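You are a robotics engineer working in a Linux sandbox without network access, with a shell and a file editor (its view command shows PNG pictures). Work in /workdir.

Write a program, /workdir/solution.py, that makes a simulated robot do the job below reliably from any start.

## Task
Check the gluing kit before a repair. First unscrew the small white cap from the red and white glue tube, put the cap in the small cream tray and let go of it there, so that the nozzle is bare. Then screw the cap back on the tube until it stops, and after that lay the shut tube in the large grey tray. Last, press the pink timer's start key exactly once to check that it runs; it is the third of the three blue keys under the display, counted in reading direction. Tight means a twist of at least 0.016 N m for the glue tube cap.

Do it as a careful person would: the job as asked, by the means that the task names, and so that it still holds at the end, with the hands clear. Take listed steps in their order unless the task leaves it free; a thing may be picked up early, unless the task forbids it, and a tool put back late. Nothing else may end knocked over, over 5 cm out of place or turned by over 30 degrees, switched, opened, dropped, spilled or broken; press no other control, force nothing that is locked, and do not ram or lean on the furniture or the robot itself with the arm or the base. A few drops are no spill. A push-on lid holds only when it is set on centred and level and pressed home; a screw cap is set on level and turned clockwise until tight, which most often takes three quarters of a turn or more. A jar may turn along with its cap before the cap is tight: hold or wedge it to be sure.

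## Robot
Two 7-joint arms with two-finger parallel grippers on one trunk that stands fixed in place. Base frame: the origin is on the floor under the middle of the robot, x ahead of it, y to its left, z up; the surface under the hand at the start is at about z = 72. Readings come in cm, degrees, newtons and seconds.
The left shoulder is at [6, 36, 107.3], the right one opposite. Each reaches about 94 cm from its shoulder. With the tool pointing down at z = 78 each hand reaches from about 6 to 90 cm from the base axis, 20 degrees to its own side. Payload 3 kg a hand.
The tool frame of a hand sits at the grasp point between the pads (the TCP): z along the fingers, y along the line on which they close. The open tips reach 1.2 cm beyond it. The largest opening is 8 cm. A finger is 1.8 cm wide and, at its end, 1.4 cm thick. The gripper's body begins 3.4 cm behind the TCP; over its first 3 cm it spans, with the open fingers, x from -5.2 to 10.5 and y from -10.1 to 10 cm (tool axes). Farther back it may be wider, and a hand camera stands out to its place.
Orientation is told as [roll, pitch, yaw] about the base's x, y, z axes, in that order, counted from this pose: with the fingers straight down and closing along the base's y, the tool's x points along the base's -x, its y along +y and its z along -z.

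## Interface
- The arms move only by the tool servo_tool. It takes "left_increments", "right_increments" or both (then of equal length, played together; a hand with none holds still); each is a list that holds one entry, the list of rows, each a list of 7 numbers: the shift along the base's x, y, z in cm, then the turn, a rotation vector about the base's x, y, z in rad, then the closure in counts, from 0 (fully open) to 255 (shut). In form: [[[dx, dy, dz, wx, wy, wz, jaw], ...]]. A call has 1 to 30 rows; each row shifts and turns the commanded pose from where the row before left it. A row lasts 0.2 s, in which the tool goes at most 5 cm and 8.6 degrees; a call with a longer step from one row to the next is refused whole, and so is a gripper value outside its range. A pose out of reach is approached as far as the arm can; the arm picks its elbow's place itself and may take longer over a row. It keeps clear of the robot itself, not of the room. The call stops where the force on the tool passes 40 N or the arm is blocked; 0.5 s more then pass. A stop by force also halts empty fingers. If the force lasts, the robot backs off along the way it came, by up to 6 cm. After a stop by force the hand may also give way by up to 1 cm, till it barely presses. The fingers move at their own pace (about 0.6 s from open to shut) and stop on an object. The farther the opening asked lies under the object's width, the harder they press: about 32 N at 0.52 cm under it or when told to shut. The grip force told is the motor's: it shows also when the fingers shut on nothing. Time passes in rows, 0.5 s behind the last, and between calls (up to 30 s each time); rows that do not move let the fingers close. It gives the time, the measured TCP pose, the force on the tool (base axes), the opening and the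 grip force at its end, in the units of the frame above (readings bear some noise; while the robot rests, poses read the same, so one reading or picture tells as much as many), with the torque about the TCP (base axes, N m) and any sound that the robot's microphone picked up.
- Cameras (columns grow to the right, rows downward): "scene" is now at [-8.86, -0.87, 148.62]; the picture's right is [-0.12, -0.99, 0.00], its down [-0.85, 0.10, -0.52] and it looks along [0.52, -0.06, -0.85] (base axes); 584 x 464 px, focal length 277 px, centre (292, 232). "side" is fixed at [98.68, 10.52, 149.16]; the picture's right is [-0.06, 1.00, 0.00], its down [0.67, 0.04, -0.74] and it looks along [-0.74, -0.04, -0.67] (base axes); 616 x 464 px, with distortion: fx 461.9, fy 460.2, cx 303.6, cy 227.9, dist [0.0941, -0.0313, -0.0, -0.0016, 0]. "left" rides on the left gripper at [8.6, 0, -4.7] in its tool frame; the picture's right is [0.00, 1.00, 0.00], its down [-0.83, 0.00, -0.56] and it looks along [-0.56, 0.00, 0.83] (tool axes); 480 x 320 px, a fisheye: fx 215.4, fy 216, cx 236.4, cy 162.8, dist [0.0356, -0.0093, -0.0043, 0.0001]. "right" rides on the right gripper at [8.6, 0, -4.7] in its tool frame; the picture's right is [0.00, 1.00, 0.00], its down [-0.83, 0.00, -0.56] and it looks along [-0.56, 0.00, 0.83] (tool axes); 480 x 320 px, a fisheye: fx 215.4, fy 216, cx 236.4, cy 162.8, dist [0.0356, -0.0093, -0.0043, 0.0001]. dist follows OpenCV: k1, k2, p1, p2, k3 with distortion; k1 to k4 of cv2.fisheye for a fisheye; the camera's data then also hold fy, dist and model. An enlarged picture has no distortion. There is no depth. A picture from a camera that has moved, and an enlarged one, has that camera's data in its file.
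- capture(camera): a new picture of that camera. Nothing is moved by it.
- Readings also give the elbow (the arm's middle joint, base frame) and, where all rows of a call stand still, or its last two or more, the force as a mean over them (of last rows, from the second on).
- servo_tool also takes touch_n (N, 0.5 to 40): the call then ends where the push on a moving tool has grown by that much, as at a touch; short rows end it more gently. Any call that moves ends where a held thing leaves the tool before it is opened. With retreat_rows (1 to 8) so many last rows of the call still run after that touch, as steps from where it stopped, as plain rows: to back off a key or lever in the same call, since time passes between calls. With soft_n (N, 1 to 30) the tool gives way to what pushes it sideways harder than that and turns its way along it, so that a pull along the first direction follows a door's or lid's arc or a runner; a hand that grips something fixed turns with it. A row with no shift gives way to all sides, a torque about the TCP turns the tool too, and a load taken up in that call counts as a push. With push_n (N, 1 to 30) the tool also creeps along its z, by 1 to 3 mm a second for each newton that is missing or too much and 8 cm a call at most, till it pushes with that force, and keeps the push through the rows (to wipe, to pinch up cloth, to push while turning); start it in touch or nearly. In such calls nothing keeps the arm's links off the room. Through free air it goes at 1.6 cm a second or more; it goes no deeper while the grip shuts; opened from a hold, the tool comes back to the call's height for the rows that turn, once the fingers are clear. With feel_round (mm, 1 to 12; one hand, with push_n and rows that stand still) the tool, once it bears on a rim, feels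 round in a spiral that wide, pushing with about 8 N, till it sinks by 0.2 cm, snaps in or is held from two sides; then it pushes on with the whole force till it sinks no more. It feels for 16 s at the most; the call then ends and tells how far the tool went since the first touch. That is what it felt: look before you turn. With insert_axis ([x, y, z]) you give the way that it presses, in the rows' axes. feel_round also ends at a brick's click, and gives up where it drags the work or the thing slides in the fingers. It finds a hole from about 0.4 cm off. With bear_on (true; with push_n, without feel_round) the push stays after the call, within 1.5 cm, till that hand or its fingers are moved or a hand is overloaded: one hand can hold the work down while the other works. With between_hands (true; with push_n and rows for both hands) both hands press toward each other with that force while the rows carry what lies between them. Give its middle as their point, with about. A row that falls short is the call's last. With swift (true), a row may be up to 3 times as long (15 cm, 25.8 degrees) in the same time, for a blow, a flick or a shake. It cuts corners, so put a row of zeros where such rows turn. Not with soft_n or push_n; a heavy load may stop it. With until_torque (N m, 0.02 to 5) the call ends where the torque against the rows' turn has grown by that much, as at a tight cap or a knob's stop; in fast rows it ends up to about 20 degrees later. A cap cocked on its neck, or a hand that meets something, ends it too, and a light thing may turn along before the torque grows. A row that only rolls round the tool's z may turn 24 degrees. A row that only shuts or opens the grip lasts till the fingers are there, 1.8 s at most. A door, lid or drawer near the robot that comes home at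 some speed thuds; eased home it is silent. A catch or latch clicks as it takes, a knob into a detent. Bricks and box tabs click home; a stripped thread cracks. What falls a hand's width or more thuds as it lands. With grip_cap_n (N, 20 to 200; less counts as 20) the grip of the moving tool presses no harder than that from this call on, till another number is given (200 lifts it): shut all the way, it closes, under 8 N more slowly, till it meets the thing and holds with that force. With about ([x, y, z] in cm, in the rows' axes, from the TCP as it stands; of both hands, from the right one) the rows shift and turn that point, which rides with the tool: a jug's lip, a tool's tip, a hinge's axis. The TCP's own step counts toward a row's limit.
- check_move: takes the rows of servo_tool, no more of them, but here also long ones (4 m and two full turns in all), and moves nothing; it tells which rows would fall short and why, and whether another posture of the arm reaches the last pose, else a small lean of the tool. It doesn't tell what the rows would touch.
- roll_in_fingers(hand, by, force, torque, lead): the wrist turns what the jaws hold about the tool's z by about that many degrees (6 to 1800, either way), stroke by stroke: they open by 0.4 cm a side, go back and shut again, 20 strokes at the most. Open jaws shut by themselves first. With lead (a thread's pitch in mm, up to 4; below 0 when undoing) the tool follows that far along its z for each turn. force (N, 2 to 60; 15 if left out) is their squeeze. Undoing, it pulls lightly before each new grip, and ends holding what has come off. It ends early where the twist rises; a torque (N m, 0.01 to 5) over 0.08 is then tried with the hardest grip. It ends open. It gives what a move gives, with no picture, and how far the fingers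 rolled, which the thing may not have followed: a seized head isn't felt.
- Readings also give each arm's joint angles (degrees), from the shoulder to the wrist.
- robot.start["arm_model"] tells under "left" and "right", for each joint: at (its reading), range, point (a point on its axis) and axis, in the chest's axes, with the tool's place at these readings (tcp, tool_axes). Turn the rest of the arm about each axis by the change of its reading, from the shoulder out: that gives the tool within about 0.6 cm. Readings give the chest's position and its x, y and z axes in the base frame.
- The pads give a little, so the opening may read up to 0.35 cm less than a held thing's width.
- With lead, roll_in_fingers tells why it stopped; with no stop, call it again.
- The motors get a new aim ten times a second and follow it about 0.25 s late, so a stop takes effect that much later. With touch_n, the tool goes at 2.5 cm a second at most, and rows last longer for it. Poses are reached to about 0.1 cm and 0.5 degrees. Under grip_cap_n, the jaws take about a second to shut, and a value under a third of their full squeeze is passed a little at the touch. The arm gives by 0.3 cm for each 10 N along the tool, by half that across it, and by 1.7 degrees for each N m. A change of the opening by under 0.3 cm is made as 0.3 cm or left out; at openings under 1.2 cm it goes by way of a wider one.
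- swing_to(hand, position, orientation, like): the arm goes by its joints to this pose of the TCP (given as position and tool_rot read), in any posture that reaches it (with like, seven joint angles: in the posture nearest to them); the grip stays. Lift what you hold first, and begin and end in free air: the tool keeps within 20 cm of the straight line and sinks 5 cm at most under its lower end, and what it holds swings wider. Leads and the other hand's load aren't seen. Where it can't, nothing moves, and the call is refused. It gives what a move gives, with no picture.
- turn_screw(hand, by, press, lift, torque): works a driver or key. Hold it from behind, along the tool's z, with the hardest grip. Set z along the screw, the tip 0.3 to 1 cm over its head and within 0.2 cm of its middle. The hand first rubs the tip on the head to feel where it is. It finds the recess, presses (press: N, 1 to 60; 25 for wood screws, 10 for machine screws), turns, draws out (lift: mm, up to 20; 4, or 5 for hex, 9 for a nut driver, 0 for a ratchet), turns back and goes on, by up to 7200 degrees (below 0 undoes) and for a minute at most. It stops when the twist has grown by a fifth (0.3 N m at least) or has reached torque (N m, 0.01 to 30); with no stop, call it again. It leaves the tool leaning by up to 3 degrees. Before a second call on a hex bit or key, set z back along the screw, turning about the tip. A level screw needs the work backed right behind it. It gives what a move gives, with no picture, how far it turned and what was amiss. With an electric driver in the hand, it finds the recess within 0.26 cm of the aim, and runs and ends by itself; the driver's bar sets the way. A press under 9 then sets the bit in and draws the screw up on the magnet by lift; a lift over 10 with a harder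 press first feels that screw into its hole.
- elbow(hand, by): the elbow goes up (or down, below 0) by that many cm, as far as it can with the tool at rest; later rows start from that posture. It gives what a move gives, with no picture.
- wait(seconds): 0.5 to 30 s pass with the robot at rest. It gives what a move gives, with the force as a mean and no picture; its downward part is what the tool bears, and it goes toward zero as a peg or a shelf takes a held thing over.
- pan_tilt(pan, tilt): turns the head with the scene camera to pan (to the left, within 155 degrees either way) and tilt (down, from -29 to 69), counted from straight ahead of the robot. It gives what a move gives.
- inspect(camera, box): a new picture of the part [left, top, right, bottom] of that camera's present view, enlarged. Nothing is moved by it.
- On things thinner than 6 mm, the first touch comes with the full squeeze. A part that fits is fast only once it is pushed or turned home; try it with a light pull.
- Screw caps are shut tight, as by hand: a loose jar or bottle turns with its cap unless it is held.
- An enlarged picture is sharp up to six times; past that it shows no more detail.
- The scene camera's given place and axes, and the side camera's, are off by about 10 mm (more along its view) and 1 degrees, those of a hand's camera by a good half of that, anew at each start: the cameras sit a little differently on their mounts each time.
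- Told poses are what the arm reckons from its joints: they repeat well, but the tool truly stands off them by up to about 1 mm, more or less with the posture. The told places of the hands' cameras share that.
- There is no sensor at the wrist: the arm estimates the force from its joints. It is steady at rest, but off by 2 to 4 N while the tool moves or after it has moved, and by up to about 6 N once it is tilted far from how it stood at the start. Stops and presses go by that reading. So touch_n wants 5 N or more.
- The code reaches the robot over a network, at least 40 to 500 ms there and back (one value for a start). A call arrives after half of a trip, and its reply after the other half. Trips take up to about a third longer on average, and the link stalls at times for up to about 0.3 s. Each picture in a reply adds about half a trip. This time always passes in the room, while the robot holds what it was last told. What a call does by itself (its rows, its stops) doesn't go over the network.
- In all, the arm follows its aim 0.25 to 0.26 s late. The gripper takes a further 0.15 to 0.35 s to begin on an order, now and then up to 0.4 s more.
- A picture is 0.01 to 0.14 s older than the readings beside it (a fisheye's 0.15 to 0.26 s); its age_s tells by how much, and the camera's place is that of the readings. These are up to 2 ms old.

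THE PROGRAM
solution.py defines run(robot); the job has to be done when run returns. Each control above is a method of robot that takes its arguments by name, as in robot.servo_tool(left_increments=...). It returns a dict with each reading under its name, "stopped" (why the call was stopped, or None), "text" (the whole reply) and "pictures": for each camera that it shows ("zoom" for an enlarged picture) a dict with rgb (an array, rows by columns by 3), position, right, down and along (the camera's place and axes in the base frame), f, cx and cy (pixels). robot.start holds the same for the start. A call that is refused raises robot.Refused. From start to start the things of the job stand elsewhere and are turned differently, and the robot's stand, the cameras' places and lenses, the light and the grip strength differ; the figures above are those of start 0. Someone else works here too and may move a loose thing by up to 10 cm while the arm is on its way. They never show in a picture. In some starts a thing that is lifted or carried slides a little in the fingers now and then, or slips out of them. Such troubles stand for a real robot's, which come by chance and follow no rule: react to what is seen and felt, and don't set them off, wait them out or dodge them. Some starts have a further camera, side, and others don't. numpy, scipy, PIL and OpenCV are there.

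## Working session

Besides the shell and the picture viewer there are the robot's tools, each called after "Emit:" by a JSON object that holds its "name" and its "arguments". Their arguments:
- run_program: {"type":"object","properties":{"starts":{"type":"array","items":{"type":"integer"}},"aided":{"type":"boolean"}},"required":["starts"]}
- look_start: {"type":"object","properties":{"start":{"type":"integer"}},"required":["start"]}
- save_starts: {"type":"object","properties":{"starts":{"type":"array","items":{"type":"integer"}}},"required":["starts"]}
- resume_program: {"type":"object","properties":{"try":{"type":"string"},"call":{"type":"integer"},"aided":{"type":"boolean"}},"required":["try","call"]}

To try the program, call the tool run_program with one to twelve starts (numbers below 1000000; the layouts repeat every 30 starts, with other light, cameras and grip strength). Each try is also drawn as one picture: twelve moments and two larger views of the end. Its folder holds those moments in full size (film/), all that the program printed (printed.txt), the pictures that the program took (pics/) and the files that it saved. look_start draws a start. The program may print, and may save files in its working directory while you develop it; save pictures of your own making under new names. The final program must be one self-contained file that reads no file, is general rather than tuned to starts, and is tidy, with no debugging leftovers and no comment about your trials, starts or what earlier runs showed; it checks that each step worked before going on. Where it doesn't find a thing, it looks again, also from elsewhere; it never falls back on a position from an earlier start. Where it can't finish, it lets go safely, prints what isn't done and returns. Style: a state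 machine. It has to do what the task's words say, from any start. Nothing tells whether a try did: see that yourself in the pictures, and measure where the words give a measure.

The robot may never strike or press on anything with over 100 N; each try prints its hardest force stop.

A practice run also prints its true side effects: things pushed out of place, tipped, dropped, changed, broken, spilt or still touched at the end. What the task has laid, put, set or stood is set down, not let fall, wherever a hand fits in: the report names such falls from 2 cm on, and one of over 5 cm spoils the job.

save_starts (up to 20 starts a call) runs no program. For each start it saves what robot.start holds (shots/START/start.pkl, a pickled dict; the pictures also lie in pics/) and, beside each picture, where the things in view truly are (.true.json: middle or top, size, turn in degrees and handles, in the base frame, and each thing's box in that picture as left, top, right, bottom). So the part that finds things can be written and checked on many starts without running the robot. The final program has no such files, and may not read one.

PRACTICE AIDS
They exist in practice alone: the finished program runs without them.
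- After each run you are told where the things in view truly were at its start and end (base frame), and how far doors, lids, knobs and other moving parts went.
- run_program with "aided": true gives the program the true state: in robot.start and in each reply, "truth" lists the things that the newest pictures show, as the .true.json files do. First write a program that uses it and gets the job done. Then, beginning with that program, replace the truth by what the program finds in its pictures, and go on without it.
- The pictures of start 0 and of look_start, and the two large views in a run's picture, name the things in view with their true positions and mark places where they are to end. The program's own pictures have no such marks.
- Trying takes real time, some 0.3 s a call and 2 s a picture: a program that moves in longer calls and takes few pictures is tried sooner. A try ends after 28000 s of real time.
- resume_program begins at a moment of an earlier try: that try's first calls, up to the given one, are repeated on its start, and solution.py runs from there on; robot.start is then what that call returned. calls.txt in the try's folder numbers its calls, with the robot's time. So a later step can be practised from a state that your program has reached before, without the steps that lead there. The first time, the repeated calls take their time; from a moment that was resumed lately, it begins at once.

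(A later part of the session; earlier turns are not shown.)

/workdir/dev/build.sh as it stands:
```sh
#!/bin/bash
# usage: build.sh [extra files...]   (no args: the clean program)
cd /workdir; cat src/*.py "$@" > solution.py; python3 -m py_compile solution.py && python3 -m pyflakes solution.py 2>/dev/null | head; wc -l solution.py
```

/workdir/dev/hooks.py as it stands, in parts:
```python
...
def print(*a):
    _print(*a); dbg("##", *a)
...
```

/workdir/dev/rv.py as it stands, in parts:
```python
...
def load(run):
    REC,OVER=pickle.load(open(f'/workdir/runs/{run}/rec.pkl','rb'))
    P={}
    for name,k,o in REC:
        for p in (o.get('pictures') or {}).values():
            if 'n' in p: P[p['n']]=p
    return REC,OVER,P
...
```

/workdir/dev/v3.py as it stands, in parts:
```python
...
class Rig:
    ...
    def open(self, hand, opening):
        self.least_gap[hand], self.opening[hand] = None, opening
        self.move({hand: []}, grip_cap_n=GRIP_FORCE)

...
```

View /workdir/runs/033_start5306/film.png

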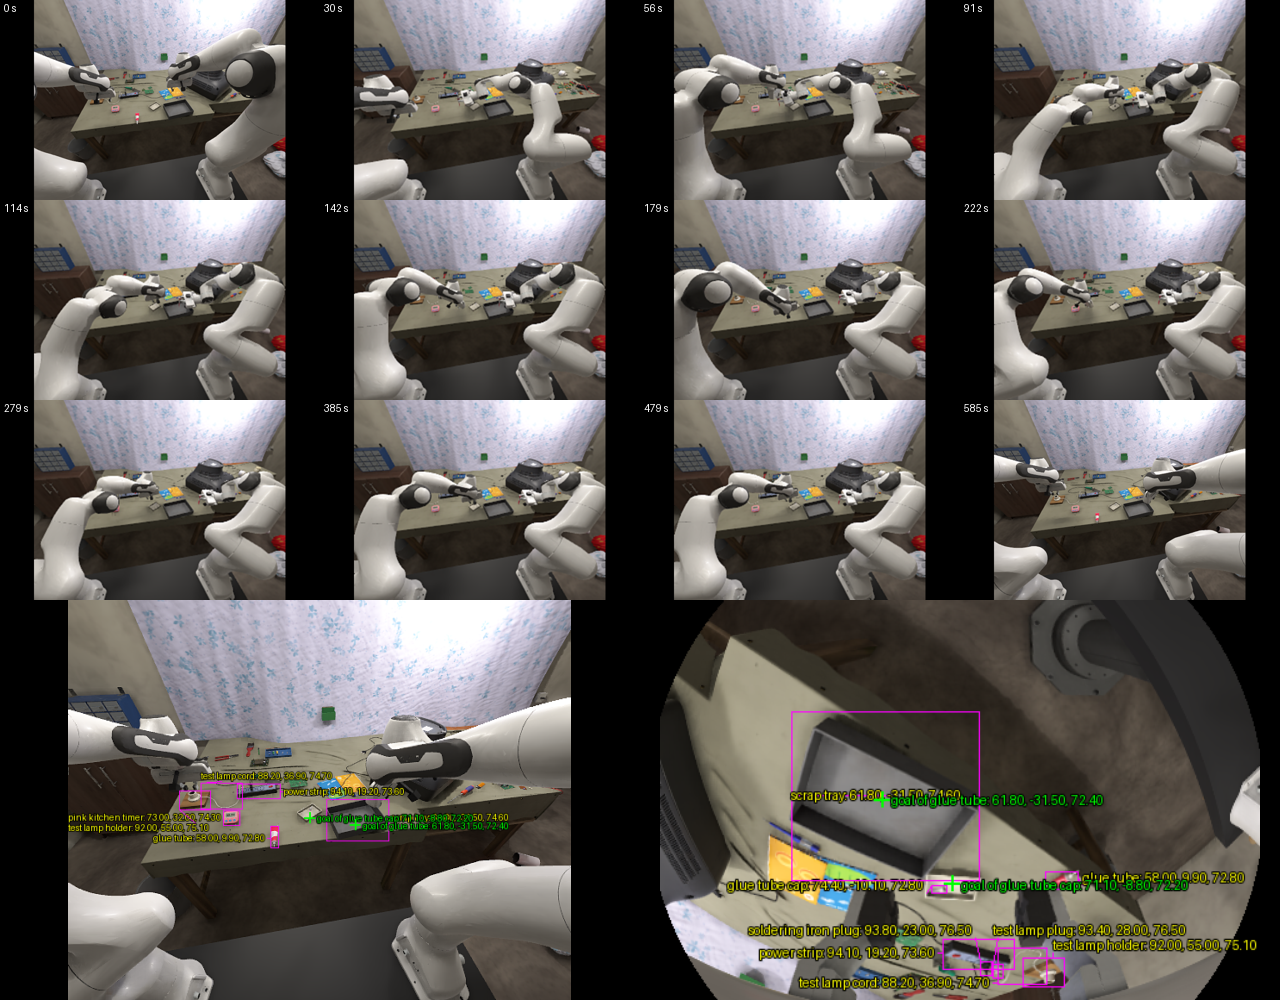

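```bash
cd /workdir; sed -n 44,100p runs/033_start5306/calls.txt | cut -c1-200 | paste - - - ; ls runs/033_start5306/pics | grep png | head -60 | tr '\n' ' '; echo; cat dev/hooks.py; cat dev/res.py; cat dev/mont.py; cat dev/d.sh
```

```text
44 70.9 s inspect	45 73.2 s servo_tool	46 75.4 s servo_tool
47 75.6 s inspect	48 76.0 s inspect	49 77.2 s servo_tool
50 79.2 s servo_tool	51 80.4 s servo_tool	52 81.6 s servo_tool
53 82.8 s servo_tool	54 84.0 s servo_tool	55 85.2 s servo_tool
56 86.4 s servo_tool	57 87.3 s servo_tool	58 88.3 s servo_tool
59 89.5 s servo_tool	60 90.5 s servo_tool	61 90.7 s inspect
62 92.1 s servo_tool	63 92.2 s inspect	64 93.9 s servo_tool
65 94.0 s inspect	66 95.5 s servo_tool	67 95.6 s inspect
68 95.8 s inspect	69 97.2 s servo_tool	70 97.3 s inspect
71 99.4 s servo_tool	72 100.6 s servo_tool	73 101.7 s wait
74 102.7 s servo_tool	75 104.5 s servo_tool	76 106.3 s servo_tool
77 106.4 s inspect	78 108.5 s servo_tool	79 109.5 s servo_tool
80 109.5 s inspect	81 111.0 s servo_tool	82 111.1 s inspect
83 114.2 s servo_tool	84 115.2 s servo_tool	85 115.3 s inspect
86 116.8 s servo_tool	87 116.9 s inspect	88 119.7 s servo_tool
89 120.7 s servo_tool	90 120.8 s inspect	91 122.2 s servo_tool
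92 122.3 s inspect	93 125.3 s servo_tool	94 126.3 s servo_tool
95 126.4 s inspect	96 127.8 s servo_tool	97 127.9 s inspect
98 130.1 s servo_tool	99 132.5 s servo_tool	100 132.6 s inspect
000_left.png 000_right.png 000_scene.png 000_side.png 004_zoom.png 005_zoom.png 009_zoom.png 010_zoom.png 011_zoom.png 012_zoom.png 015_zoom.png 017_zoom.png 026_zoom.png 028_zoom.png 030_zoom.png 033_zoom.png 054_zoom.png 058_zoom.png 059_zoom.png 075_zoom.png 077_zoom.png 079_zoom.png 081_zoom.png 083_zoom.png 085_zoom.png 094_zoom.png 097_zoom.png 099_zoom.png 103_zoom.png 105_zoom.png 109_zoom.png 111_zoom.png 114_zoom.png 117_zoom.png 120_zoom.png 124_zoom.png 126_zoom.png 129_zoom.png 132_zoom.png 135_zoom.png 137_zoom.png 142_zoom.png 145_zoom.png 148_zoom.png 151_zoom.png 153_zoom.png 157_zoom.png 159_zoom.png 162_zoom.png 164_zoom.png 168_zoom.png 170_zoom.png 173_zoom.png 176_zoom.png 179_zoom.png 182_zoom.png 184_zoom.png 188_zoom.png 190_zoom.png 193_zoom.png 


# ======== development hooks ========
import pickle, sys, traceback, time
np.set_printoptions(precision=2, suppress=True, linewidth=200)
REC = []; DBG = []; KNOWN = {}
def dbg(*a): DBG.append(" ".join(str(x) for x in a))
_fit = fit
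OVER = []
def fit(scene, spread, search=True):
    v, sh = _fit(scene, spread, search)
    f = sys._getframe(1); who = f.f_code.co_name + "<" + f.f_back.f_code.co_name
    items = []
    for view, shape, placed in scene(v):
        rows = shape(inverse(placed)[:3, 3]); items.append((view.lens.get("n", -1), pixels(view.lens, carry(placed, rows[:, :3])).astype(np.float32)))
    OVER.append((who, sh, items))
    dbg("   fit", len(OVER) - 1, who, "pics", sorted({n for n, _ in items}), "v", v, "sh", sh)
    return v, sh
class Spy:
    def __init__(s, robot):
        s.r = robot; s.start = robot.start; s.Refused = robot.Refused; s.n = 0; s.pics = 0
        REC.append(("start", {}, robot.start))
    def __getattr__(s, name):
        def call(**k):
            o = getattr(s.r, name)(**k); s.n += 1
            for p in (o.get("pictures") or {}).values(): p["n"] = s.pics; s.pics += 1
            REC.append((name, k, o))
            f = sys._getframe(1); names = []
            while f and len(names) < 7:
                names.append(f.f_code.co_name); f = f.f_back
            who = "<".join([n for n in names if n not in ("call", "move", "run", "<module>", "drop", "_faulty")][:2])
            if "left_position" in o:
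                g = lambda h, n: np.array(o.get(h + "_mean " + n, o[h + "_" + n]))
                hs = "".join(h[0].upper() for h in HANDS if h + "_increments" in k)
                dbg(s.n, "%.1f" % o["clock"], who, hs, "L", np.array(o["left_position"]), "y%.0f" % o["left_tool_rot"][2], "j%.0f" % o["left_joint angles"][6], "g", o["left_finger_gap"], "F", g("left", "force").round(1), "| R", np.array(o["right_position"]).round(1), "j%.0f" % o["right_joint angles"][6], "g", o["right_finger_gap"], "F", g("right", "force").round(1), "Mz", o["right_moment"][2], o["stopped"] or "", {a: b for a, b in o.items() if not a.startswith(("left_", "right_", "chest", "head", "stopped")) and a not in ("text", "clock", "pictures", "truth") and "joints allow" not in a} or "")
            else:
                t = {x["name"]: x for x in o.get("truth") or [] if "centre" in x}
                dbg(s.n, "pic", s.pics - 1, k["camera"], who, *[f"{n[-4:]} {t[n]['centre']} t{t[n].get('tilt')} y{t[n].get('yaw')}" for n in ("glue tube", "glue tube cap") if n in t])
            return o
        return call
_print = print
def print(*a):
    _print(*a); dbg("##", *a)
def prepare(job): pass
RESUME = None
STATES = {}
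_next = Job.next_state
def _snap(self):
    import copy
    d = {k: v for k, v in self.__dict__.items() if k != "rig"}; d["cap"] = self.cap.name; d["where"] = dict(self.where)
    if "cap" in d["where"]: d["where"]["cap"] = (d["where"]["cap"][0].name, d["where"]["cap"][1])
    r = {k: v for k, v in self.rig.__dict__.items() if k != "robot"}
    STATES[self.rig.robot.n] = copy.deepcopy((d, r)); st = _next(self); dbg("STATE", st.name, "call", self.rig.robot.n)
    return st
Job.next_state = _snap
def restore(spy, run, call):
    d, r = pickle.load(open(f"/workdir/runs/{run}/states.pkl", "rb"))[call]
    job = Job.__new__(Job); job.__dict__.update(d); job.rig = Rig.__new__(Rig); job.rig.__dict__.update(r); job.rig.robot = spy; spy.n = call; job.rig.__dict__.setdefault('clicks', 0)
    job.cap = Cap[d["cap"]]
    if "cap" in job.where: job.where["cap"] = ({t.name: t for t in (STANDING_CAP, LYING_CAP)}[job.where["cap"][0]], job.where["cap"][1])
    return job
def run(robot):
    try:
        job = restore(Spy(robot), *RESUME) if RESUME else Job(Spy(robot)); prepare(job); job.run()
    except Exception:
        print(traceback.format_exc()[-900:])
    finally:
        open("dbg.txt", "w").write("\n".join(DBG) + "\n")
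        pickle.dump((REC, OVER), open("rec.pkl", "wb")); pickle.dump(STATES, open("states.pkl", "wb"))
RESUME=("026_start106",70)
import sys,cv2,numpy as np
def mont(files,out,cols=3,scale=1.0,labels=None):
    ims=[cv2.imread(f) if isinstance(f,str) else f for f in files]
    ims=[cv2.resize(i,None,fx=scale,fy=scale,interpolation=cv2.INTER_AREA if scale<1 else cv2.INTER_CUBIC) for i in ims]
    h=max(i.shape[0] for i in ims);w=max(i.shape[1] for i in ims)
    rows=(len(ims)+cols-1)//cols
    M=np.zeros((rows*h,cols*w,3),np.uint8)
    for k,i in enumerate(ims):
        i=i.copy()
        lab=labels[k] if labels else (files[k][-32:] if isinstance(files[k],str) else str(k))
        cv2.putText(i,lab,(3,12),0,0.4,(0,0,0),3);cv2.putText(i,lab,(3,12),0,0.4,(0,255,255),1)
        M[k//cols*h:k//cols*h+i.shape[0],k%cols*w:k%cols*w+i.shape[1]]=i
    cv2.imwrite(out,M)
if __name__=='__main__':
    mont(sys.argv[4:],sys.argv[1],int(sys.argv[2]),float(sys.argv[3]))
#!/bin/bash
# d.sh RUN fromregex N : compact dbg
awk -v p="$2" '$0~p{f=1} f' /workdir/runs/$1/dbg.txt | sed -e 's/ Mz [-0-9.]*//' -e 's/<_run_code//' | head -${3:-40} | cut -c1-${4:-170}
```

```bash
cd /workdir; P=runs/033_start5306/pics; python3 dev/mont.py v/m.png 4 0.62 $P/083_zoom.png $P/085_zoom.png $P/094_zoom.png $P/097_zoom.png $P/099_zoom.png $P/103_zoom.png $P/105_zoom.png $P/109_zoom.png $P/111_zoom.png $P/114_zoom.png $P/117_zoom.png $P/120_zoom.png; python3 -c "
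from PIL import Image; print(Image.open('v/m.png').size)"; echo "RESUME=None" > dev/res.py; dev/build.sh dev/hooks.py dev/res.py
```

```text
(1192, 894)
1806 solution.py
```

View /workdir/v/m.png

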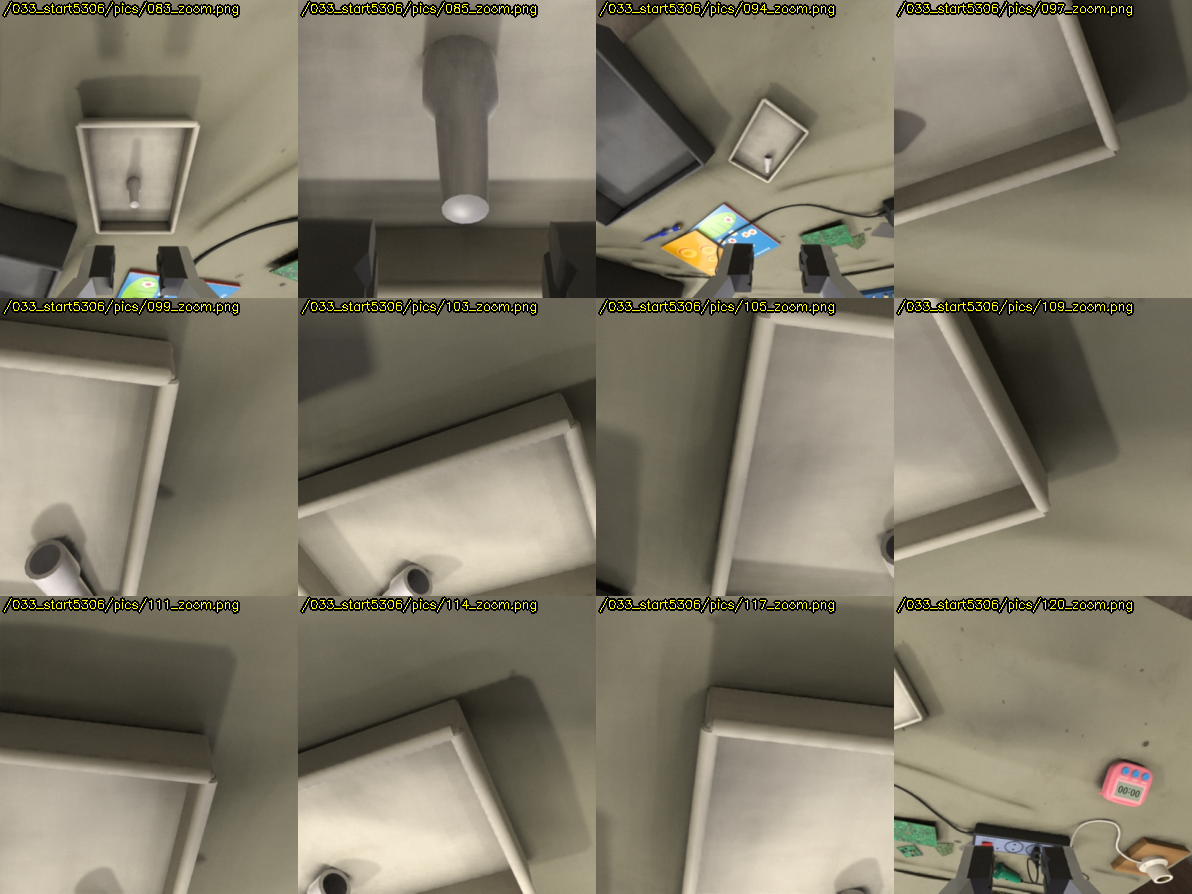

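Emit:
{"name": "run_program", "arguments": {"starts": [5306], "aided": true}}

```text
start 5306: the program ran to its end; ended at 218 s after 133 calls; force stops 0; side effects: none; picture: runs/034_start5306/film.png
truly, at the start (base frame, cm): glue tube middle [58.0, 9.9, 72.8], turned -90.0 degrees; glue tube cap middle [51.8, 9.8, 73.3], turned -90.0 degrees; screw tray top [71.1, -8.8, 72.2], turned -57.0 degrees; scrap tray top [61.8, -31.5, 72.4], turned -82.0 degrees; timer start key middle [70.4, 30.0, 74.3], slid to -0.0 (shut 0.0, open 0.2); timer second key middle [70.4, 32.0, 74.3], slid to -0.0 (shut 0.0, open 0.2); timer minute key middle [70.4, 34.0, 74.3], slid to -0.0 (shut 0.0, open 0.2); pink kitchen timer middle [73.0, 32.0, 74.3], turned -90.0 degrees; scrap tray middle [61.8, -31.5, 74.6], turned -82.0 degrees; screw tray middle [71.1, -8.8, 72.9], turned -57.0 degrees; test lamp cord middle [88.2, 36.9, 74.7]; blue mains tester middle [81.5, -42.6, 72.7], turned -87.0 degrees; test lamp plug middle [93.4, 28.0, 76.5], turned -86.0 degrees; soldering iron plug middle [93.8, 23.0, 76.5], turned -86.0 degrees; blue notebook cover middle [90.5, -26.4, 72.5], turned to -0.0 degrees (shut 0.0, open 180.0); blue notebook middle [90.6, -26.5, 72.2], turned -72.0 degrees
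truly, at the end (base frame, cm): glue tube middle [61.7, -31.9, 73.2], turned -173.0 degrees; glue tube cap middle [60.9, -25.8, 73.7], turned 7.0 degrees; screw tray top [71.1, -8.8, 72.2], turned -57.0 degrees; scrap tray top [61.8, -31.5, 72.4], turned -82.0 degrees; timer start key middle [70.4, 30.0, 74.3], slid to -0.0 (shut 0.0, open 0.2); timer minute key middle [70.4, 34.0, 74.3], slid to -0.0 (shut 0.0, open 0.2); timer second key middle [70.4, 32.0, 74.3], slid to -0.0 (shut 0.0, open 0.2); pink kitchen timer middle [73.0, 32.0, 74.3], turned -90.0 degrees; test lamp cord middle [88.2, 36.9, 74.7]; scrap tray middle [61.7, -31.5, 74.6], turned -82.0 degrees; test lamp plug middle [93.4, 28.0, 76.5], turned -86.0 degrees; soldering iron plug middle [93.8, 23.0, 76.5], turned -86.0 degrees; test lamp holder middle [92.0, 55.0, 75.1], turned -90.0 degrees; power strip middle [94.1, 19.2, 73.6], turned -86.0 degrees
truly, parts that move: timer start key slides from 0 (shut) to 2 (open) mm: -0 at the start, -0 to 1.5 on the way, -0 at the end; timer second key slides from 0 (shut) to 2 (open) mm: -0 at the start, -0 to -0 on the way, -0 at the end; timer minute key slides from 0 (shut) to 2 (open) mm: -0 at the start, -0 to -0 on the way, -0 at the end; blue notebook cover turns from 0 (shut) to 180 (open) degrees: -0 at the start, -0 to -0 on the way, -0 at the end; power strip switch turns from 0 (shut) to 24 (open) degrees: -0 at the start, -0 to -0 on the way, -0 at the end; yellow notebook cover turns from 0 (shut) to 180 (open) degrees: -0 at the start, -0 to -0 on the way, -0 at the end
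0 s: SURVEY
7 s: FETCH_TUBE
23 s: UNSCREW
  the cap is off and the nozzle is bare
70 s: STOW_CAP
  the cap rests in the cream tray
92 s: FETCH_CAP
99 s: SEAT_CAP
119 s: TIGHTEN
  the cap is at its stop after 521 degrees
181 s: LAY_TUBE
200 s: PRESS_START
  the start key clicked
The job is done.
```

```bash
cd /workdir; grep -v "^   fit" runs/034_start5306/dbg.txt | awk '/STATE STOW_CAP/{f=1} /STATE SEAT_CAP/{f=0} f' | cut -c1-200; cat > solution.py <<'EOF'
def run(robot):
    s = robot.start
    print(s["text"][:1800])
    c = robot.capture(camera="left")
    print([(x["name"], x.get("centre"), x.get("tilt")) for x in c["truth"] if "cap" in x["name"]])
    r = robot.servo_tool(left_increments=[[[0, 0, 0, 0, 0, 0, 255]]], grip_cap_n=20)
    print(r["text"][:1800])
    c = robot.capture(camera="left")
    print([(x["name"], x.get("centre"), x.get("tilt")) for x in c["truth"] if "cap" in x["name"]])
EOF
```

```text
STATE STOW_CAP call 44
## 70 s: STOW_CAP
45 71.0 shift<rise L L [65.87  6.64 97.56] y10 j37 g 1.14 F [-0.3  1.3 -1.2] | R [66.  6. 89.] j-138 g 2.34 F [ 0.3  0.1 -1.1] Mz -0.21  
46 73.2 go<make_room R L [65.9   6.73 97.5 ] y10 j36 g 1.14 F [ 0.1  0.8 -0.8] | R [ 60.  -25.6  89. ] j-152 g 2.34 F [ 1.1 -0.8 -1.5] Mz -0.18  
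47 75.4 go<approach L L [71.09 -7.75 82.95] y61 j94 g 1.14 F [-0.4  0.8 -0.6] | R [ 60.  -25.6  89. ] j-152 g 2.34 F [-0.7 -0.6 -1.9] Mz -0.41  
48 pic 13 left look<look_for tube [60.1, -25.2, 86.9] t1 y168.0  cap [71.1, -7.8, 82.9] t1 y-180.0
49 pic 14 left look<stow_cap tube [60.1, -25.2, 86.8] t1 y168.0  cap [71.1, -7.8, 83.0] t1 y-180.0
50 77.0 stow_cap<_run_code L L [70.95 -9.03 77.09] y62 j96 g 1.14 F [ 0.8  0.3 -1.2] | R [ 60.  -25.6  89. ] j-152 g 2.34 F [-0.5 -0.8 -1.7] Mz -0.39  
51 79.0 stow_cap<_run_code L L [70.95 -9.01 74.72] y62 j96 g 1.14 F [ 0.2  1.9 -1.3] | R [ 60.  -25.6  89. ] j-152 g 2.34 F [-0.5 -0.9 -1.8] Mz -0.39  
52 80.3 shift<lower_until_borne L L [70.94 -9.   74.63] y62 j96 g 1.14 F [-0.5  1.8 -0.8] | R [ 60.  -25.6  89. ] j-152 g 2.34 F [-0.5 -0.9 -1.8] Mz -0.39  
53 81.5 shift<lower_until_borne L L [70.93 -9.02 74.41] y62 j96 g 1.14 F [-0.4  1.9 -0.5] | R [ 60.  -25.6  89. ] j-152 g 2.34 F [-0.5 -0.9 -1.8] Mz -0.37  
54 82.7 shift<lower_until_borne L L [70.92 -9.04 74.32] y62 j96 g 1.14 F [ 0.2  2.1 -0.2] | R [ 60.  -25.6  89. ] j-152 g 2.34 F [-0.4 -0.9 -1.8] Mz -0.37  
55 83.9 shift<lower_until_borne L L [70.94 -9.05 74.1 ] y62 j96 g 1.14 F [-0.5  1.5 -0.7] | R [ 60.  -25.6  89. ] j-152 g 2.34 F [-0.4 -0.9 -1.8] Mz -0.36  
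56 85.1 shift<lower_until_borne L L [70.94 -9.05 74.  ] y62 j96 g 1.14 F [-0.   1.1 -0.1] | R [ 60.  -25.6  89. ] j-152 g 2.34 F [-0.4 -0.9 -1.8] Mz -0.37  
57 86.3 shift<lower_until_borne L L [70.98 -9.08 74.  ] y62 j96 g 1.14 F [-0.8  1.7  2.5] | R [ 60.  -25.6  89. ] j-152 g 2.34 F [-0.4 -0.9 -1.8] Mz -0.38  
58 87.1 shift<stow_cap L L [70.99 -9.09 74.  ] y62 j96 g 1.14 F [-0.3  1.2  1.9] | R [ 60.  -25.6  89. ] j-152 g 2.34 F [-0.4 -0.9 -1.8] Mz -0.38  
59 88.3 open<stow_cap L L [70.97 -9.02 73.91] y62 j96 g 2.34 F [-0.1  0.5  0.4] | R [ 60.  -25.6  89. ] j-152 g 2.34 F [-0.4 -0.9 -1.8] Mz -0.39  
60 89.5 shift<stow_cap L L [70.93 -8.98 77.35] y62 j96 g 2.34 F [-0.5  0.2 -1.1] | R [ 60.  -25.6  89. ] j-152 g 2.34 F [-0.4 -0.9 -1.8] Mz -0.38  
61 90.5 go<view_cap L L [70.97 -9.01 80.62] y62 j95 g 2.34 F [-1.2  0.7 -1.1] | R [ 60.  -25.6  89. ] j-152 g 2.34 F [-0.1 -0.8 -1.9] Mz -0.26  
62 pic 15 left look<view_cap tube [60.1, -25.2, 86.8] t1 y168.0  cap [71.0, -9.1, 73.9] t0 y-179.0
63 92.1 spin<view_cap L L [70.94 -9.02 80.54] y2 j39 g 2.34 F [ 0.2  1.  -1.3] | R [ 60.  -25.6  89. ] j-152 g 2.34 F [-0.1 -0.7 -1.9] Mz -0.26  
64 pic 16 left look<view_cap tube [60.1, -25.2, 86.8] t1 y168.0  cap [71.0, -9.1, 73.9] t0 y-179.0
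65 pic 17 left look<look_for tube [60.1, -25.2, 86.8] t1 y168.0  cap [71.0, -9.1, 73.9] t0 y-179.0
##   the cap rests in the cream tray
STATE FETCH_CAP call 65
## 92 s: FETCH_CAP
66 93.9 fetch_cap<_run_code L L [70.96 -9.07 77.15] y2 j39 g 2.34 F [-1.9  0.2  0.3] | R [ 60.  -25.6  89. ] j-152 g 2.34 F [ 0.  -0.8 -1.7] Mz -0.3  
67 pic 18 left look<fetch_cap tube [60.1, -25.2, 86.8] t1 y168.0  cap [71.0, -9.1, 73.9] t0 y-179.0
68 96.1 go<fetch_cap L L [70.91 -9.08 74.  ] y2 j38 g 2.34 F [-0.1  0.  -0.5] | R [ 60.  -25.6  89. ] j-152 g 2.34 F [ 0.  -0.6 -1.4] Mz -0.34  
69 97.7 open<grasp L L [70.91 -9.07 73.98] y2 j38 g 1.14 F [ 0.1  0.  -0.8] | R [ 60.  -25.6  89. ] j-152 g 2.34 F [ 0.1 -0.6 -1.4] Mz -0.31  
70 98.9 shift<fetch_cap L L [70.93 -9.08 77.97] y2 j39 g 1.14 F [-0.1 -0.1 -1.1] | R [ 60.  -25.6  89. ] j-152 g 2.34 F [ 0.2 -0.5 -1.4] Mz -0.29  
```

Emit:
{"name": "resume_program", "arguments": {"try": "033_start5306", "call": 71, "aided": true}}

```text
start 5306: the program ran to its end; ended at 101 s after 3 calls; force stops 0; side effects: glue tube is still touched; glue tube/cap is still touched; picture: runs/035_start5306/film.png
truly, at the start (base frame, cm): glue tube middle [58.0, 9.9, 72.8], turned -90.0 degrees; glue tube cap middle [51.8, 9.8, 73.3], turned -90.0 degrees; screw tray top [71.1, -8.8, 72.2], turned -57.0 degrees; scrap tray top [61.8, -31.5, 72.4], turned -82.0 degrees; timer start key middle [70.4, 30.0, 74.3], slid to -0.0 (shut 0.0, open 0.2); timer second key middle [70.4, 32.0, 74.3], slid to -0.0 (shut 0.0, open 0.2); timer minute key middle [70.4, 34.0, 74.3], slid to -0.0 (shut 0.0, open 0.2); pink kitchen timer middle [73.0, 32.0, 74.3], turned -90.0 degrees; scrap tray middle [61.8, -31.5, 74.6], turned -82.0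 degrees; screw tray middle [71.1, -8.8, 72.9], turned -57.0 degrees; test lamp cord middle [88.2, 36.9, 74.7]; blue mains tester middle [81.5, -42.6, 72.7], turned -87.0 degrees; test lamp plug middle [93.4, 28.0, 76.5], turned -86.0 degrees; soldering iron plug middle [93.8, 23.0, 76.5], turned -86.0 degrees; blue notebook cover middle [90.5, -26.4, 72.5], turned to -0.0 degrees (shut 0.0, open 180.0); blue notebook middle [90.6, -26.5, 72.2], turned -72.0 degrees
truly, at the end (base frame, cm): glue tube middle [60.1, -25.2, 86.8], turned 168.0 degrees; glue tube cap middle [70.9, -9.0, 73.9], turned -178.0 degrees; screw tray top [71.1, -8.8, 72.2], turned -57.0 degrees; scrap tray top [61.8, -31.5, 72.4], turned -82.0 degrees; timer start key middle [70.4, 30.0, 74.3], slid to -0.0 (shut 0.0, open 0.2); screw tray middle [71.1, -8.8, 72.9], turned -57.0 degrees; scrap tray middle [61.8, -31.5, 74.6], turned -82.0 degrees; blue notebook cover middle [90.5, -26.4, 72.5], turned to -0.0 degrees (shut 0.0, open 180.0); blue notebook middle [90.6, -26.5, 72.2], turned -72.0 degrees; red-ringed circuit board middle [98.5, -5.1, 72.7], turned -84.0 degrees; blue mains tester middle [81.5, -42.6, 72.7], turned -87.0 degrees; power strip switch middle [94.6, 11.8, 75.4], turned to -0.0 degrees (shut 0.0, open 24.0); circuit board shard middle [105.0, 1.7, 72.1], turned -85.0 degrees; power strip middle [94.1, 19.2, 73.6], turned -86.0 degrees; yellow notebook cover middle [93.9, -38.2, 72.8], turned to -0.0 degrees (shut 0.0, open 180.0); yellow notebook middle [93.9, -38.3, 72.5], turned -80.0 degrees
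truly, parts that move: timer start key slides from 0 (shut) to 2 (open) mm: -0 at the start, -0 to -0 on the way, -0 at the end; timer second key slides from 0 (shut) to 2 (open) mm: -0 at the start, -0 to -0 on the way, -0 at the end; timer minute key slides from 0 (shut) to 2 (open) mm: -0 at the start, -0 to -0 on the way, -0 at the end; blue notebook cover turns from 0 (shut) to 180 (open) degrees: -0 at the start, -0 to -0 on the way, -0 at the end; power strip switch turns from 0 (shut) to 24 (open) degrees: -0 at the start, -0 to -0 on the way, -0 at the end; yellow notebook cover turns from 0 (shut) to 180 (open) degrees: -0 at the start, -0 to -0 on the way, -0 at the end
clock: 99.4
left_position: [70.9, -9.06, 74.01]
left_tool_rot: [0.2, 0.0, -57.9]
left_force: [-1.2, -0.5, -0.5]
left_moment: [0.18, -0.12, -0.08]
left_finger_gap: 2.31
left_grasp_force: 0.1
left_joint angles: [29.4, 77.8, 12.4, 41.8, -14.1, 61.3, -19.0]
left_elbow: [33.51, 18.38, 106.1]
right_position: [60.01, -25.66, 88.95]
right_tool_rot: [-155.5, -89.8, -120.4]
right_force: [0.1, -0.3, -0.7]
right_moment: [0.31, 0.47, -0.2]
right_finger_gap: 2.34
right_grasp_force: 18.3
right_joint angles: [-43.5, 42.2, 34.2, 119.5, 70.7, 74.9, -151.7]
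right_elbow: [28.3, -50.69, 126.1]
left joints allow a turn about the tool's z of: [190.0, -140.0]
chest position: [0.0, -0.0, 107.29]
chest axes: [[1.0, 0.0, 0.0], [0.0, 1.0, 0.0], [0.0, 0.0, 1.0]]
head pan, tilt: [-9.2, 40.5]
[('glue tube cap', [71.0, -9.0, 73.9], 0)]
clock: 101.2
left_position: [70.92, -9.05, 74.01]
left_tool_rot: [0.3, 0.0, -58.4]
left_force: [0.1, -0.6, -0.6]
left_mean force: [-0.57, -0.45, -0.22]
left_moment: [0.17, -0.01, -0.05]
left_finger_gap: 1.11
left_grasp_force: 19.2
left_joint angles: [29.4, 77.8, 12.5, 41.8, -14.2, 61.2, -19.4]
left_elbow: [33.51, 18.38, 106.1]
right_position: [60.01, -25.66, 88.95]
right_tool_rot: [-155.9, -89.8, -120.0]
right_force: [0.1, -0.3, -0.7]
right_mean force: [0.11, -0.23, -0.71]
right_moment: [0.33, 0.48, -0.19]
right_finger_gap: 2.34
right_grasp_force: 18.1
right_joint angles: [-43.5, 42.2, 34.2, 119.5, 70.7, 74.9, -151.7]
right_elbow: [28.3, -50.69, 126.1]
left joints allow a turn about the tool's z of: [190.0, -140.0]
chest position: [0.0, -0.0, 107.29]
chest axes: [[1.0, 0.0, 0.0], [0.0, 1.0, 0.0], [0.0, 0.0, 1.0]]
head pan, tilt: [-9.2, 40.5]
[('glue tube cap', [70.9, -9.0, 73.9], 0)]
```

```bash
cd /workdir; cat > solution.py <<'EOF'
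def run(robot):
    s = robot.start
    print(s["text"][:1100])
    c = robot.capture(camera="left")
    print([(x["name"], x.get("centre"), x.get("tilt")) for x in c["truth"] if "cap" in x["name"]])
EOF
cat runs/033_start5306/printed.txt | head -9; ls runs/033_start5306 runs/035_start5306; head -3 runs/033_start5306/calls.txt; cat runs/035_start5306/calls.txt | tail -6
```

```text
0 s: SURVEY
7 s: FETCH_TUBE
24 s: UNSCREW
  the cap is off and the nozzle is bare
71 s: STOW_CAP
  the cap rests in the cream tray
96 s: FETCH_CAP
  the move was stopped: stopped in row 1 (left hand): the force on the tool passed its limit at 40 N (the readings are from after the stop); the commanded pose is now the measured one
102 s: FETCH_CAP
runs/033_start5306:
calls.txt
film
film.png
pics
printed.txt
solution.py

runs/035_start5306:
calls.txt
film
film.png
pics
printed.txt
solution.py
1 1.8 s servo_tool
2 3.2 s servo_tool
3 4.3 s wait
69 97.2 s servo_tool
70 97.3 s inspect
71 99.4 s servo_tool
72 99.5 s capture
73 101.2 s servo_tool
74 101.2 s capture
```

Emit:
{"name": "resume_program", "arguments": {"try": "033_start5306", "call": 72, "aided": true}}

```text
start 5306: the program ran to its end; ended at 101 s after 1 calls; force stops 1, the hardest at 40 N; side effects: glue tube is still touched; glue tube/cap is still touched; picture: runs/036_start5306/film.png
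truly, at the start (base frame, cm): glue tube middle [58.0, 9.9, 72.8], turned -90.0 degrees; glue tube cap middle [51.8, 9.8, 73.3], turned -90.0 degrees; screw tray top [71.1, -8.8, 72.2], turned -57.0 degrees; scrap tray top [61.8, -31.5, 72.4], turned -82.0 degrees; timer start key middle [70.4, 30.0, 74.3], slid to -0.0 (shut 0.0, open 0.2); timer second key middle [70.4, 32.0, 74.3], slid to -0.0 (shut 0.0, open 0.2); timer minute key middle [70.4, 34.0, 74.3], slid to -0.0 (shut 0.0, open 0.2); pink kitchen timer middle [73.0, 32.0, 74.3], turned -90.0 degrees; scrap tray middle [61.8, -31.5, 74.6], turned -82.0 degrees; screw tray middle [71.1, -8.8, 72.9], turned -57.0 degrees; test lamp cord middle [88.2, 36.9, 74.7]; blue mains tester middle [81.5, -42.6, 72.7], turned -87.0 degrees; test lamp plug middle [93.4, 28.0, 76.5], turned -86.0 degrees; soldering iron plug middle [93.8, 23.0, 76.5], turned -86.0 degrees; blue notebook cover middle [90.5, -26.4, 72.5], turned to -0.0 degrees (shut 0.0, open 180.0); blue notebook middle [90.6, -26.5, 72.2], turned -72.0 degrees
truly, at the end (base frame, cm): glue tube middle [60.0, -25.2, 86.8], turned 168.0 degrees; glue tube cap middle [70.9, -9.0, 73.9], turned -178.0 degrees; screw tray top [71.1, -8.8, 72.2], turned -57.0 degrees; scrap tray top [61.8, -31.5, 72.4], turned -82.0 degrees; timer start key middle [70.4, 30.0, 74.3], slid to -0.0 (shut 0.0, open 0.2); screw tray middle [71.1, -8.8, 72.9], turned -57.0 degrees; scrap tray middle [61.8, -31.5, 74.6], turned -82.0 degrees; blue notebook cover middle [90.5, -26.4, 72.5], turned to -0.0 degrees (shut 0.0, open 180.0); blue notebook middle [90.6, -26.5, 72.2], turned -72.0 degrees; red-ringed circuit board middle [98.5, -5.1, 72.7], turned -84.0 degrees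; blue mains tester middle [81.5, -42.6, 72.7], turned -87.0 degrees; power strip switch middle [94.6, 11.8, 75.4], turned to -0.0 degrees (shut 0.0, open 24.0); circuit board shard middle [105.0, 1.7, 72.1], turned -85.0 degrees; power strip middle [94.1, 19.2, 73.6], turned -86.0 degrees; yellow notebook cover middle [93.9, -38.2, 72.8], turned to -0.0 degrees (shut 0.0, open 180.0); yellow notebook middle [93.9, -38.3, 72.5], turned -80.0 degrees
truly, parts that move: timer start key slides from 0 (shut) to 2 (open) mm: -0 at the start, -0 to -0 on the way, -0 at the end; timer second key slides from 0 (shut) to 2 (open) mm: -0 at the start, -0 to -0 on the way, -0 at the end; timer minute key slides from 0 (shut) to 2 (open) mm: -0 at the start, -0 to -0 on the way, -0 at the end; blue notebook cover turns from 0 (shut) to 180 (open) degrees: -0 at the start, -0 to -0 on the way, -0 at the end; power strip switch turns from 0 (shut) to 24 (open) degrees: -0 at the start, -0 to -0 on the way, -0 at the end; yellow notebook cover turns from 0 (shut) to 180 (open) degrees: -0 at the start, -0 to -0 on the way, -0 at the end
clock: 100.6
left_position: [70.9, -9.05, 74.01]
left_tool_rot: [0.2, 0.0, -58.4]
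left_force: [-0.5, -0.3, 0.6]
left_mean force: [-1.62, -0.39, 0.15]
left_moment: [0.17, -0.12, -0.02]
left_finger_gap: 1.17
left_grasp_force: 1.7
left_joint angles: [29.4, 77.8, 12.5, 41.8, -14.2, 61.3, -19.4]
left_elbow: [33.5, 18.38, 106.09]
right_position: [60.04, -25.63, 88.95]
right_tool_rot: [-155.6, -89.8, -120.3]
right_force: [0.2, -0.2, -0.7]
right_mean force: [0.1, -0.24, -0.71]
right_moment: [0.32, 0.48, -0.2]
right_finger_gap: 2.34
right_grasp_force: 18.7
right_joint angles: [-43.5, 42.2, 34.2, 119.5, 70.7, 74.9, -151.7]
right_elbow: [28.28, -50.71, 126.11]
left joints allow a turn about the tool's z of: [190.0, -150.0]
chest position: [0.0, -0.0, 107.29]
chest axes: [[1.0, 0.0, 0.0], [0.0, 1.0, 0.0], [0.0, 0.0, 1.0]]
head pan, tilt: [-9.2, 40.5]
stops so far: 1, the hardest at 40 N
stopped in row 1 (left hand): the force on the tool passed its limit at 40 N (the readings are from after the stop); the commanded pose is now the measured one
[('glue tube cap', [70.9, -9.0, 73.9], 0)]
```

```bash
cd /workdir; cp dev/v3.py solution.py; cat > dev/reach.py <<'EOF'
import json,glob,os,pickle
import numpy as np
rows=[]
for i in sorted(int(d) for d in os.listdir('shots')):
    T={}
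    for f in glob.glob(f'shots/{i}/pics/*.true.json'):
        for t in json.load(open(f))['things']:
            if 'centre' in t: T[t['name']]=t
    g=lambda n: np.array(T[n]['centre'][:2]) if n in T else np.array([np.nan]*2)
    c,s,t,k=g('screw tray'),g('scrap tray'),g('glue tube'),g('pink kitchen timer')
    L,R=np.array([6,36]),np.array([6,-36])
    rows.append((np.linalg.norm(c-L),i,c,c-t,np.linalg.norm(c-R),np.linalg.norm(s-R),np.linalg.norm(t-R),np.linalg.norm(k-L),t))
for r in sorted(rows,key=lambda r:-np.nan_to_num(r[0])): print("lay %2d cream L %.1f R %.1f"%(r[1],r[0],r[4]),r[2],r[3].round(0),"grey R %.1f tube R %.1f timer L %.1f"%r[5:8],r[8])
s=pickle.load(open('shots/0/start.pkl','rb'))
print(json.dumps(s['arm_model']['left'])[:1500])
EOF
python3 dev/reach.py
```

```text
lay 26 cream L 79.0 R 70.6 [71.1 -8.8] [ 13. -19.] grey R 56.0 tube R 69.4 timer L 67.1 [58.   9.9]
lay 13 cream L 72.4 R 60.5 [ 61.1 -10.9] [ 13. -16.] grey R 45.4 tube R 58.6 timer L 57.7 [48.   4.9]
lay  5 cream L 72.3 R 70.6 [67.7 -1.7] [ 15. -12.] grey R 55.4 tube R 65.7 timer L 62.1 [53.   9.9]
lay 14 cream L 71.7 R 63.9 [63.1 -7.3] [ 10. -17.] grey R 57.1 tube R 65.7 timer L 62.1 [53.   9.9]
lay 12 cream L 71.3 R 53.7 [ 55.5 -15.3] [  8. -25.] grey R 45.3 tube R 62.2 timer L 57.1 [48.   9.9]
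lay  4 cream L 69.6 R 74.6 [68.3  5. ] [15.  0.] grey R 56.0 tube R 62.3 timer L 62.6 [53.   4.9]
lay  3 cream L 69.3 R 73.2 [67.4  3.9] [19. -6.] grey R 47.3 tube R 62.2 timer L 57.1 [48.   9.9]
lay 20 cream L 68.6 R 72.7 [66.7  4.1] [19. -1.] grey R 44.1 tube R 58.6 timer L 57.7 [48.   4.9]
lay 29 cream L 68.4 R 65.3 [62.3 -2.9] [  9. -13.] grey R 51.6 tube R 65.7 timer L 62.1 [53.   9.9]
lay 11 cream L 68.3 R 69.9 [65.   1.5] [17. -3.] grey R 47.4 tube R 58.6 timer L 57.7 [48.   4.9]
lay 25 cream L 67.9 R 69.3 [64.4  1.3] [ 11. -14.] grey R 52.4 tube R 69.3 timer L 62.0 [53.  14.9]
lay 18 cream L 67.9 R 64.5 [61.5 -3.1] [ 14. -13.] grey R 47.3 tube R 62.2 timer L 57.1 [48.   9.9]
lay 23 cream L 67.3 R 76.8 [67.9  9.5] [20. 10.] grey R 47.2 tube R 55.3 timer L 58.7 [48.  -0.1]
lay  1 cream L 66.8 R 73.6 [66.   6.6] [18. -3.] grey R 46.0 tube R 62.2 timer L 57.1 [48.   9.9]
lay 28 cream L 66.4 R 53.8 [ 53.4 -10.5] [  0. -20.] grey R 51.2 tube R 65.7 timer L 62.1 [53.   9.9]
lay 22 cream L 66.3 R 69.9 [63.7  3.4] [16. -6.] grey R 47.9 tube R 62.2 timer L 57.1 [48.   9.9]
lay 19 cream L 65.6 R 75.5 [66.1  9.7] [18. -0.] grey R 46.8 tube R 62.2 timer L 57.1 [48.   9.9]
lay 24 cream L 65.3 R 78.7 [67.3 13.4] [14.  8.] grey R 51.2 tube R 62.3 timer L 62.6 [53.   4.9]
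lay 27 cream L 64.6 R 79.6 [67.1 15. ] [19.  0.] grey R 45.3 tube R 66.0 timer L 57.0 [48.  14.9]
lay  9 cream L 64.4 R 53.6 [52.2 -8.9] [  4. -19.] grey R 47.7 tube R 62.2 timer L 57.1 [48.   9.9]
lay 21 cream L 63.9 R 71.7 [63.1  7.3] [15. -3.] grey R 51.8 tube R 62.2 timer L 57.1 [48.   9.9]
lay  7 cream L 63.8 R 83.6 [67.8 20.3] [20. 10.] grey R 44.6 tube R 62.2 timer L 57.1 [48.   9.9]
lay 17 cream L 63.3 R 78.5 [65.7 14.9] [18.  5.] grey R 48.9 tube R 62.2 timer L 57.1 [48.   9.9]
lay 10 cream L 63.0 R 52.1 [50.4 -8.7] [  7. -14.] grey R 46.2 tube R 55.2 timer L 52.8 [43.   4.9]
lay  2 cream L 58.9 R 77.9 [62.1 18.1] [19.  3.] grey R 46.6 tube R 62.9 timer L 52.0 [43.  14.9]
lay 15 cream L 58.2 R 58.6 [52.   0.3] [  9. -10.] grey R nan tube R 59.0 timer L 52.2 [43.   9.9]
lay 16 cream L 57.9 R 57.8 [51.3 -0.1] [  8. -10.] grey R 43.0 tube R 59.0 timer L 52.2 [43.   9.9]
lay  8 cream L 57.2 R 54.4 [48.6 -2.2] [  1. -12.] grey R 44.2 tube R 62.2 timer L 57.1 [48.   9.9]
lay  0 cream L 46.8 R 54.6 [41.5  5.5] [ 8. -9.] grey R 30.9 tube R 57.6 timer L 42.0 [33.  14.9]
lay  6 cream L nan R nan [nan nan] [nan nan] grey R 42.5 tube R 55.2 timer L 52.8 [43.   4.9]
{"at": [-10.24, -11.21, 2.16, 139.58, 0.48, 51.59, -8.52], "range": [[-164.0, 164.0], [-99.0, 99.0], [-164.0, 164.0], [6.0, 174.0], [-164.0, 164.0], [-33.0, 179.0], [-209.0, 119.0]], "point": [[6.0, 36.0, 0.0], [6.0, 36.0, 0.0], [-0.04, 34.91, 31.0], [7.97, 36.04, 32.6], [42.82, 41.14, 15.23], [42.82, 41.14, 15.23], [51.53, 42.44, 4.53]], "axis": [[0.0, 0.0, -1.0], [-0.1777, 0.9841, 0.0], [0.1913, 0.0345, -0.9809], [-0.1412, 0.99, 0.0073], [-0.7754, -0.1152, 0.6208], [-0.1464, 0.9892, 0.0007], [-0.0005, -0.0008, 1.0]], "slides": [false, false, false, false, false, false, false], "tcp": [51.54, 42.45, -5.47], "tool_axes":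 [[-1.0, 0.0017, -0.0005], [0.0017, 1.0, 0.0008], [0.0005, 0.0008, -1.0]]}
```

```bash
cd /workdir; cat dev/faults.py; cat dev/ed.py; grep -n "within_reach\|REACH\|SHOULDER" src/*.py
```

```text
import os, re
START = int(re.search(r"start(\d+)", os.getcwd()).group(1))
PLANS = {"A": [("STOW_CAP", "go<approach", LEFT, 0.5)], "B": [("SEAT_CAP", "go<seat_cap", LEFT, 0.5)],
         "C": [("UNSCREW", "hold_tube_up", RIGHT, 0.7)], "D": [("STOW_CAP", "go<make_room", RIGHT, 0.5)],
         "E": [("LAY_TUBE", "lay_tube<", RIGHT, 0.3)], "F": [("SEAT_CAP", "bring_left_over", LEFT, 1.0)],
         "H": [("SEAT_CAP", "shift<rise", LEFT, 0.5)], "I": [("LAY_TUBE", "lay_tube<", RIGHT, 0.9)], "G": []}
TODO = [list(f) for c in CHOICE.get(START, "") for f in PLANS[c]]
NOW = [None]
_snap2 = Job.next_state
def _snap3(self):
    st = _snap2(self); NOW[0] = st.name
    if "G" in CHOICE.get(START, "") and st.name == "FETCH_TUBE" and not hasattr(self, "_g"):
        self._g = 1; rng = np.random.default_rng(START)
        for k in self.where: self.where[k] = pose(9.5 * heading(rng.uniform(0, 360))) @ self.where[k]
    return st
Job.next_state = _snap3
_ga = Spy.__getattr__
def _faulty(s, name):
    call = _ga(s, name)
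    if name != "servo_tool": return call
    f = sys._getframe(1); names = []
    while f and len(names) < 7:
        names.append(f.f_code.co_name); f = f.f_back
    who = "<".join([n for n in names if n not in ("call", "move", "run", "<module>")][:2])
    for t in TODO:
        if t[0] == NOW[0] and who.startswith(t[1]):
            TODO.remove(t)
            def drop(**k):
                key = t[2] + "_increments"; rows = k[key][0]
                n = max(1, int(len(rows) * t[3])); rows = [list(r) for r in rows[:n + 2]]
                for r in rows[max(n - 2, 0):]: r[6] = 100.0
                call(**{key: [rows]})
                call(**{key: [[[0] * 6 + [100.0]]]}); o = dict(call(**{key: [[[0] * 6 + [255.0]]]}))
                o["stopped"] = "injected slip"; print("  INJECTED", t); return o
            return drop
    return call
Spy.__getattr__ = _faulty
class F:
    def __init__(s,p): s.p='/workdir/'+p; s.s=open(s.p).read()
    def rep(s,a,b):
        assert s.s.count(a)==1,(s.s.count(a),a); s.s=s.s.replace(a,b)
    def between(s,a,b,new):
        i=s.s.index(a); j=s.s.index(b,i); s.s=s.s[:i]+new+s.s[j:]
    def save(s): open(s.p,'w').write(s.s)
src/e_rig.py:5:SHOULDER = {LEFT: np.array([6.0, 36.0]), RIGHT: np.array([6.0, -36.0])}
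src/e_rig.py:8:REACH = 78
src/e_rig.py:28:def within_reach(hand, position):
src/e_rig.py:30:    out = position[:2] - SHOULDER[hand]
src/e_rig.py:31:    return np.r_[SHOULDER[hand] + out * min(1, REACH / np.linalg.norm(out)), position[2]]
src/e_rig.py:136:        middle = yaw_of(position[:2] - SHOULDER[hand]) + 45 * MIRROR[hand]
src/e_rig.py:142:        by_wrist = yaw_of(here[:2] - SHOULDER[hand]) - MIRROR[hand] * self.wrist(hand)
src/f_job.py:805:            lookout = within_reach(LEFT, centre + (2, 0, 21))
src/f_job.py:812:                near = spot[0] < self.hold[0] + 15 and np.allclose(within_reach(LEFT, spot), spot)
```

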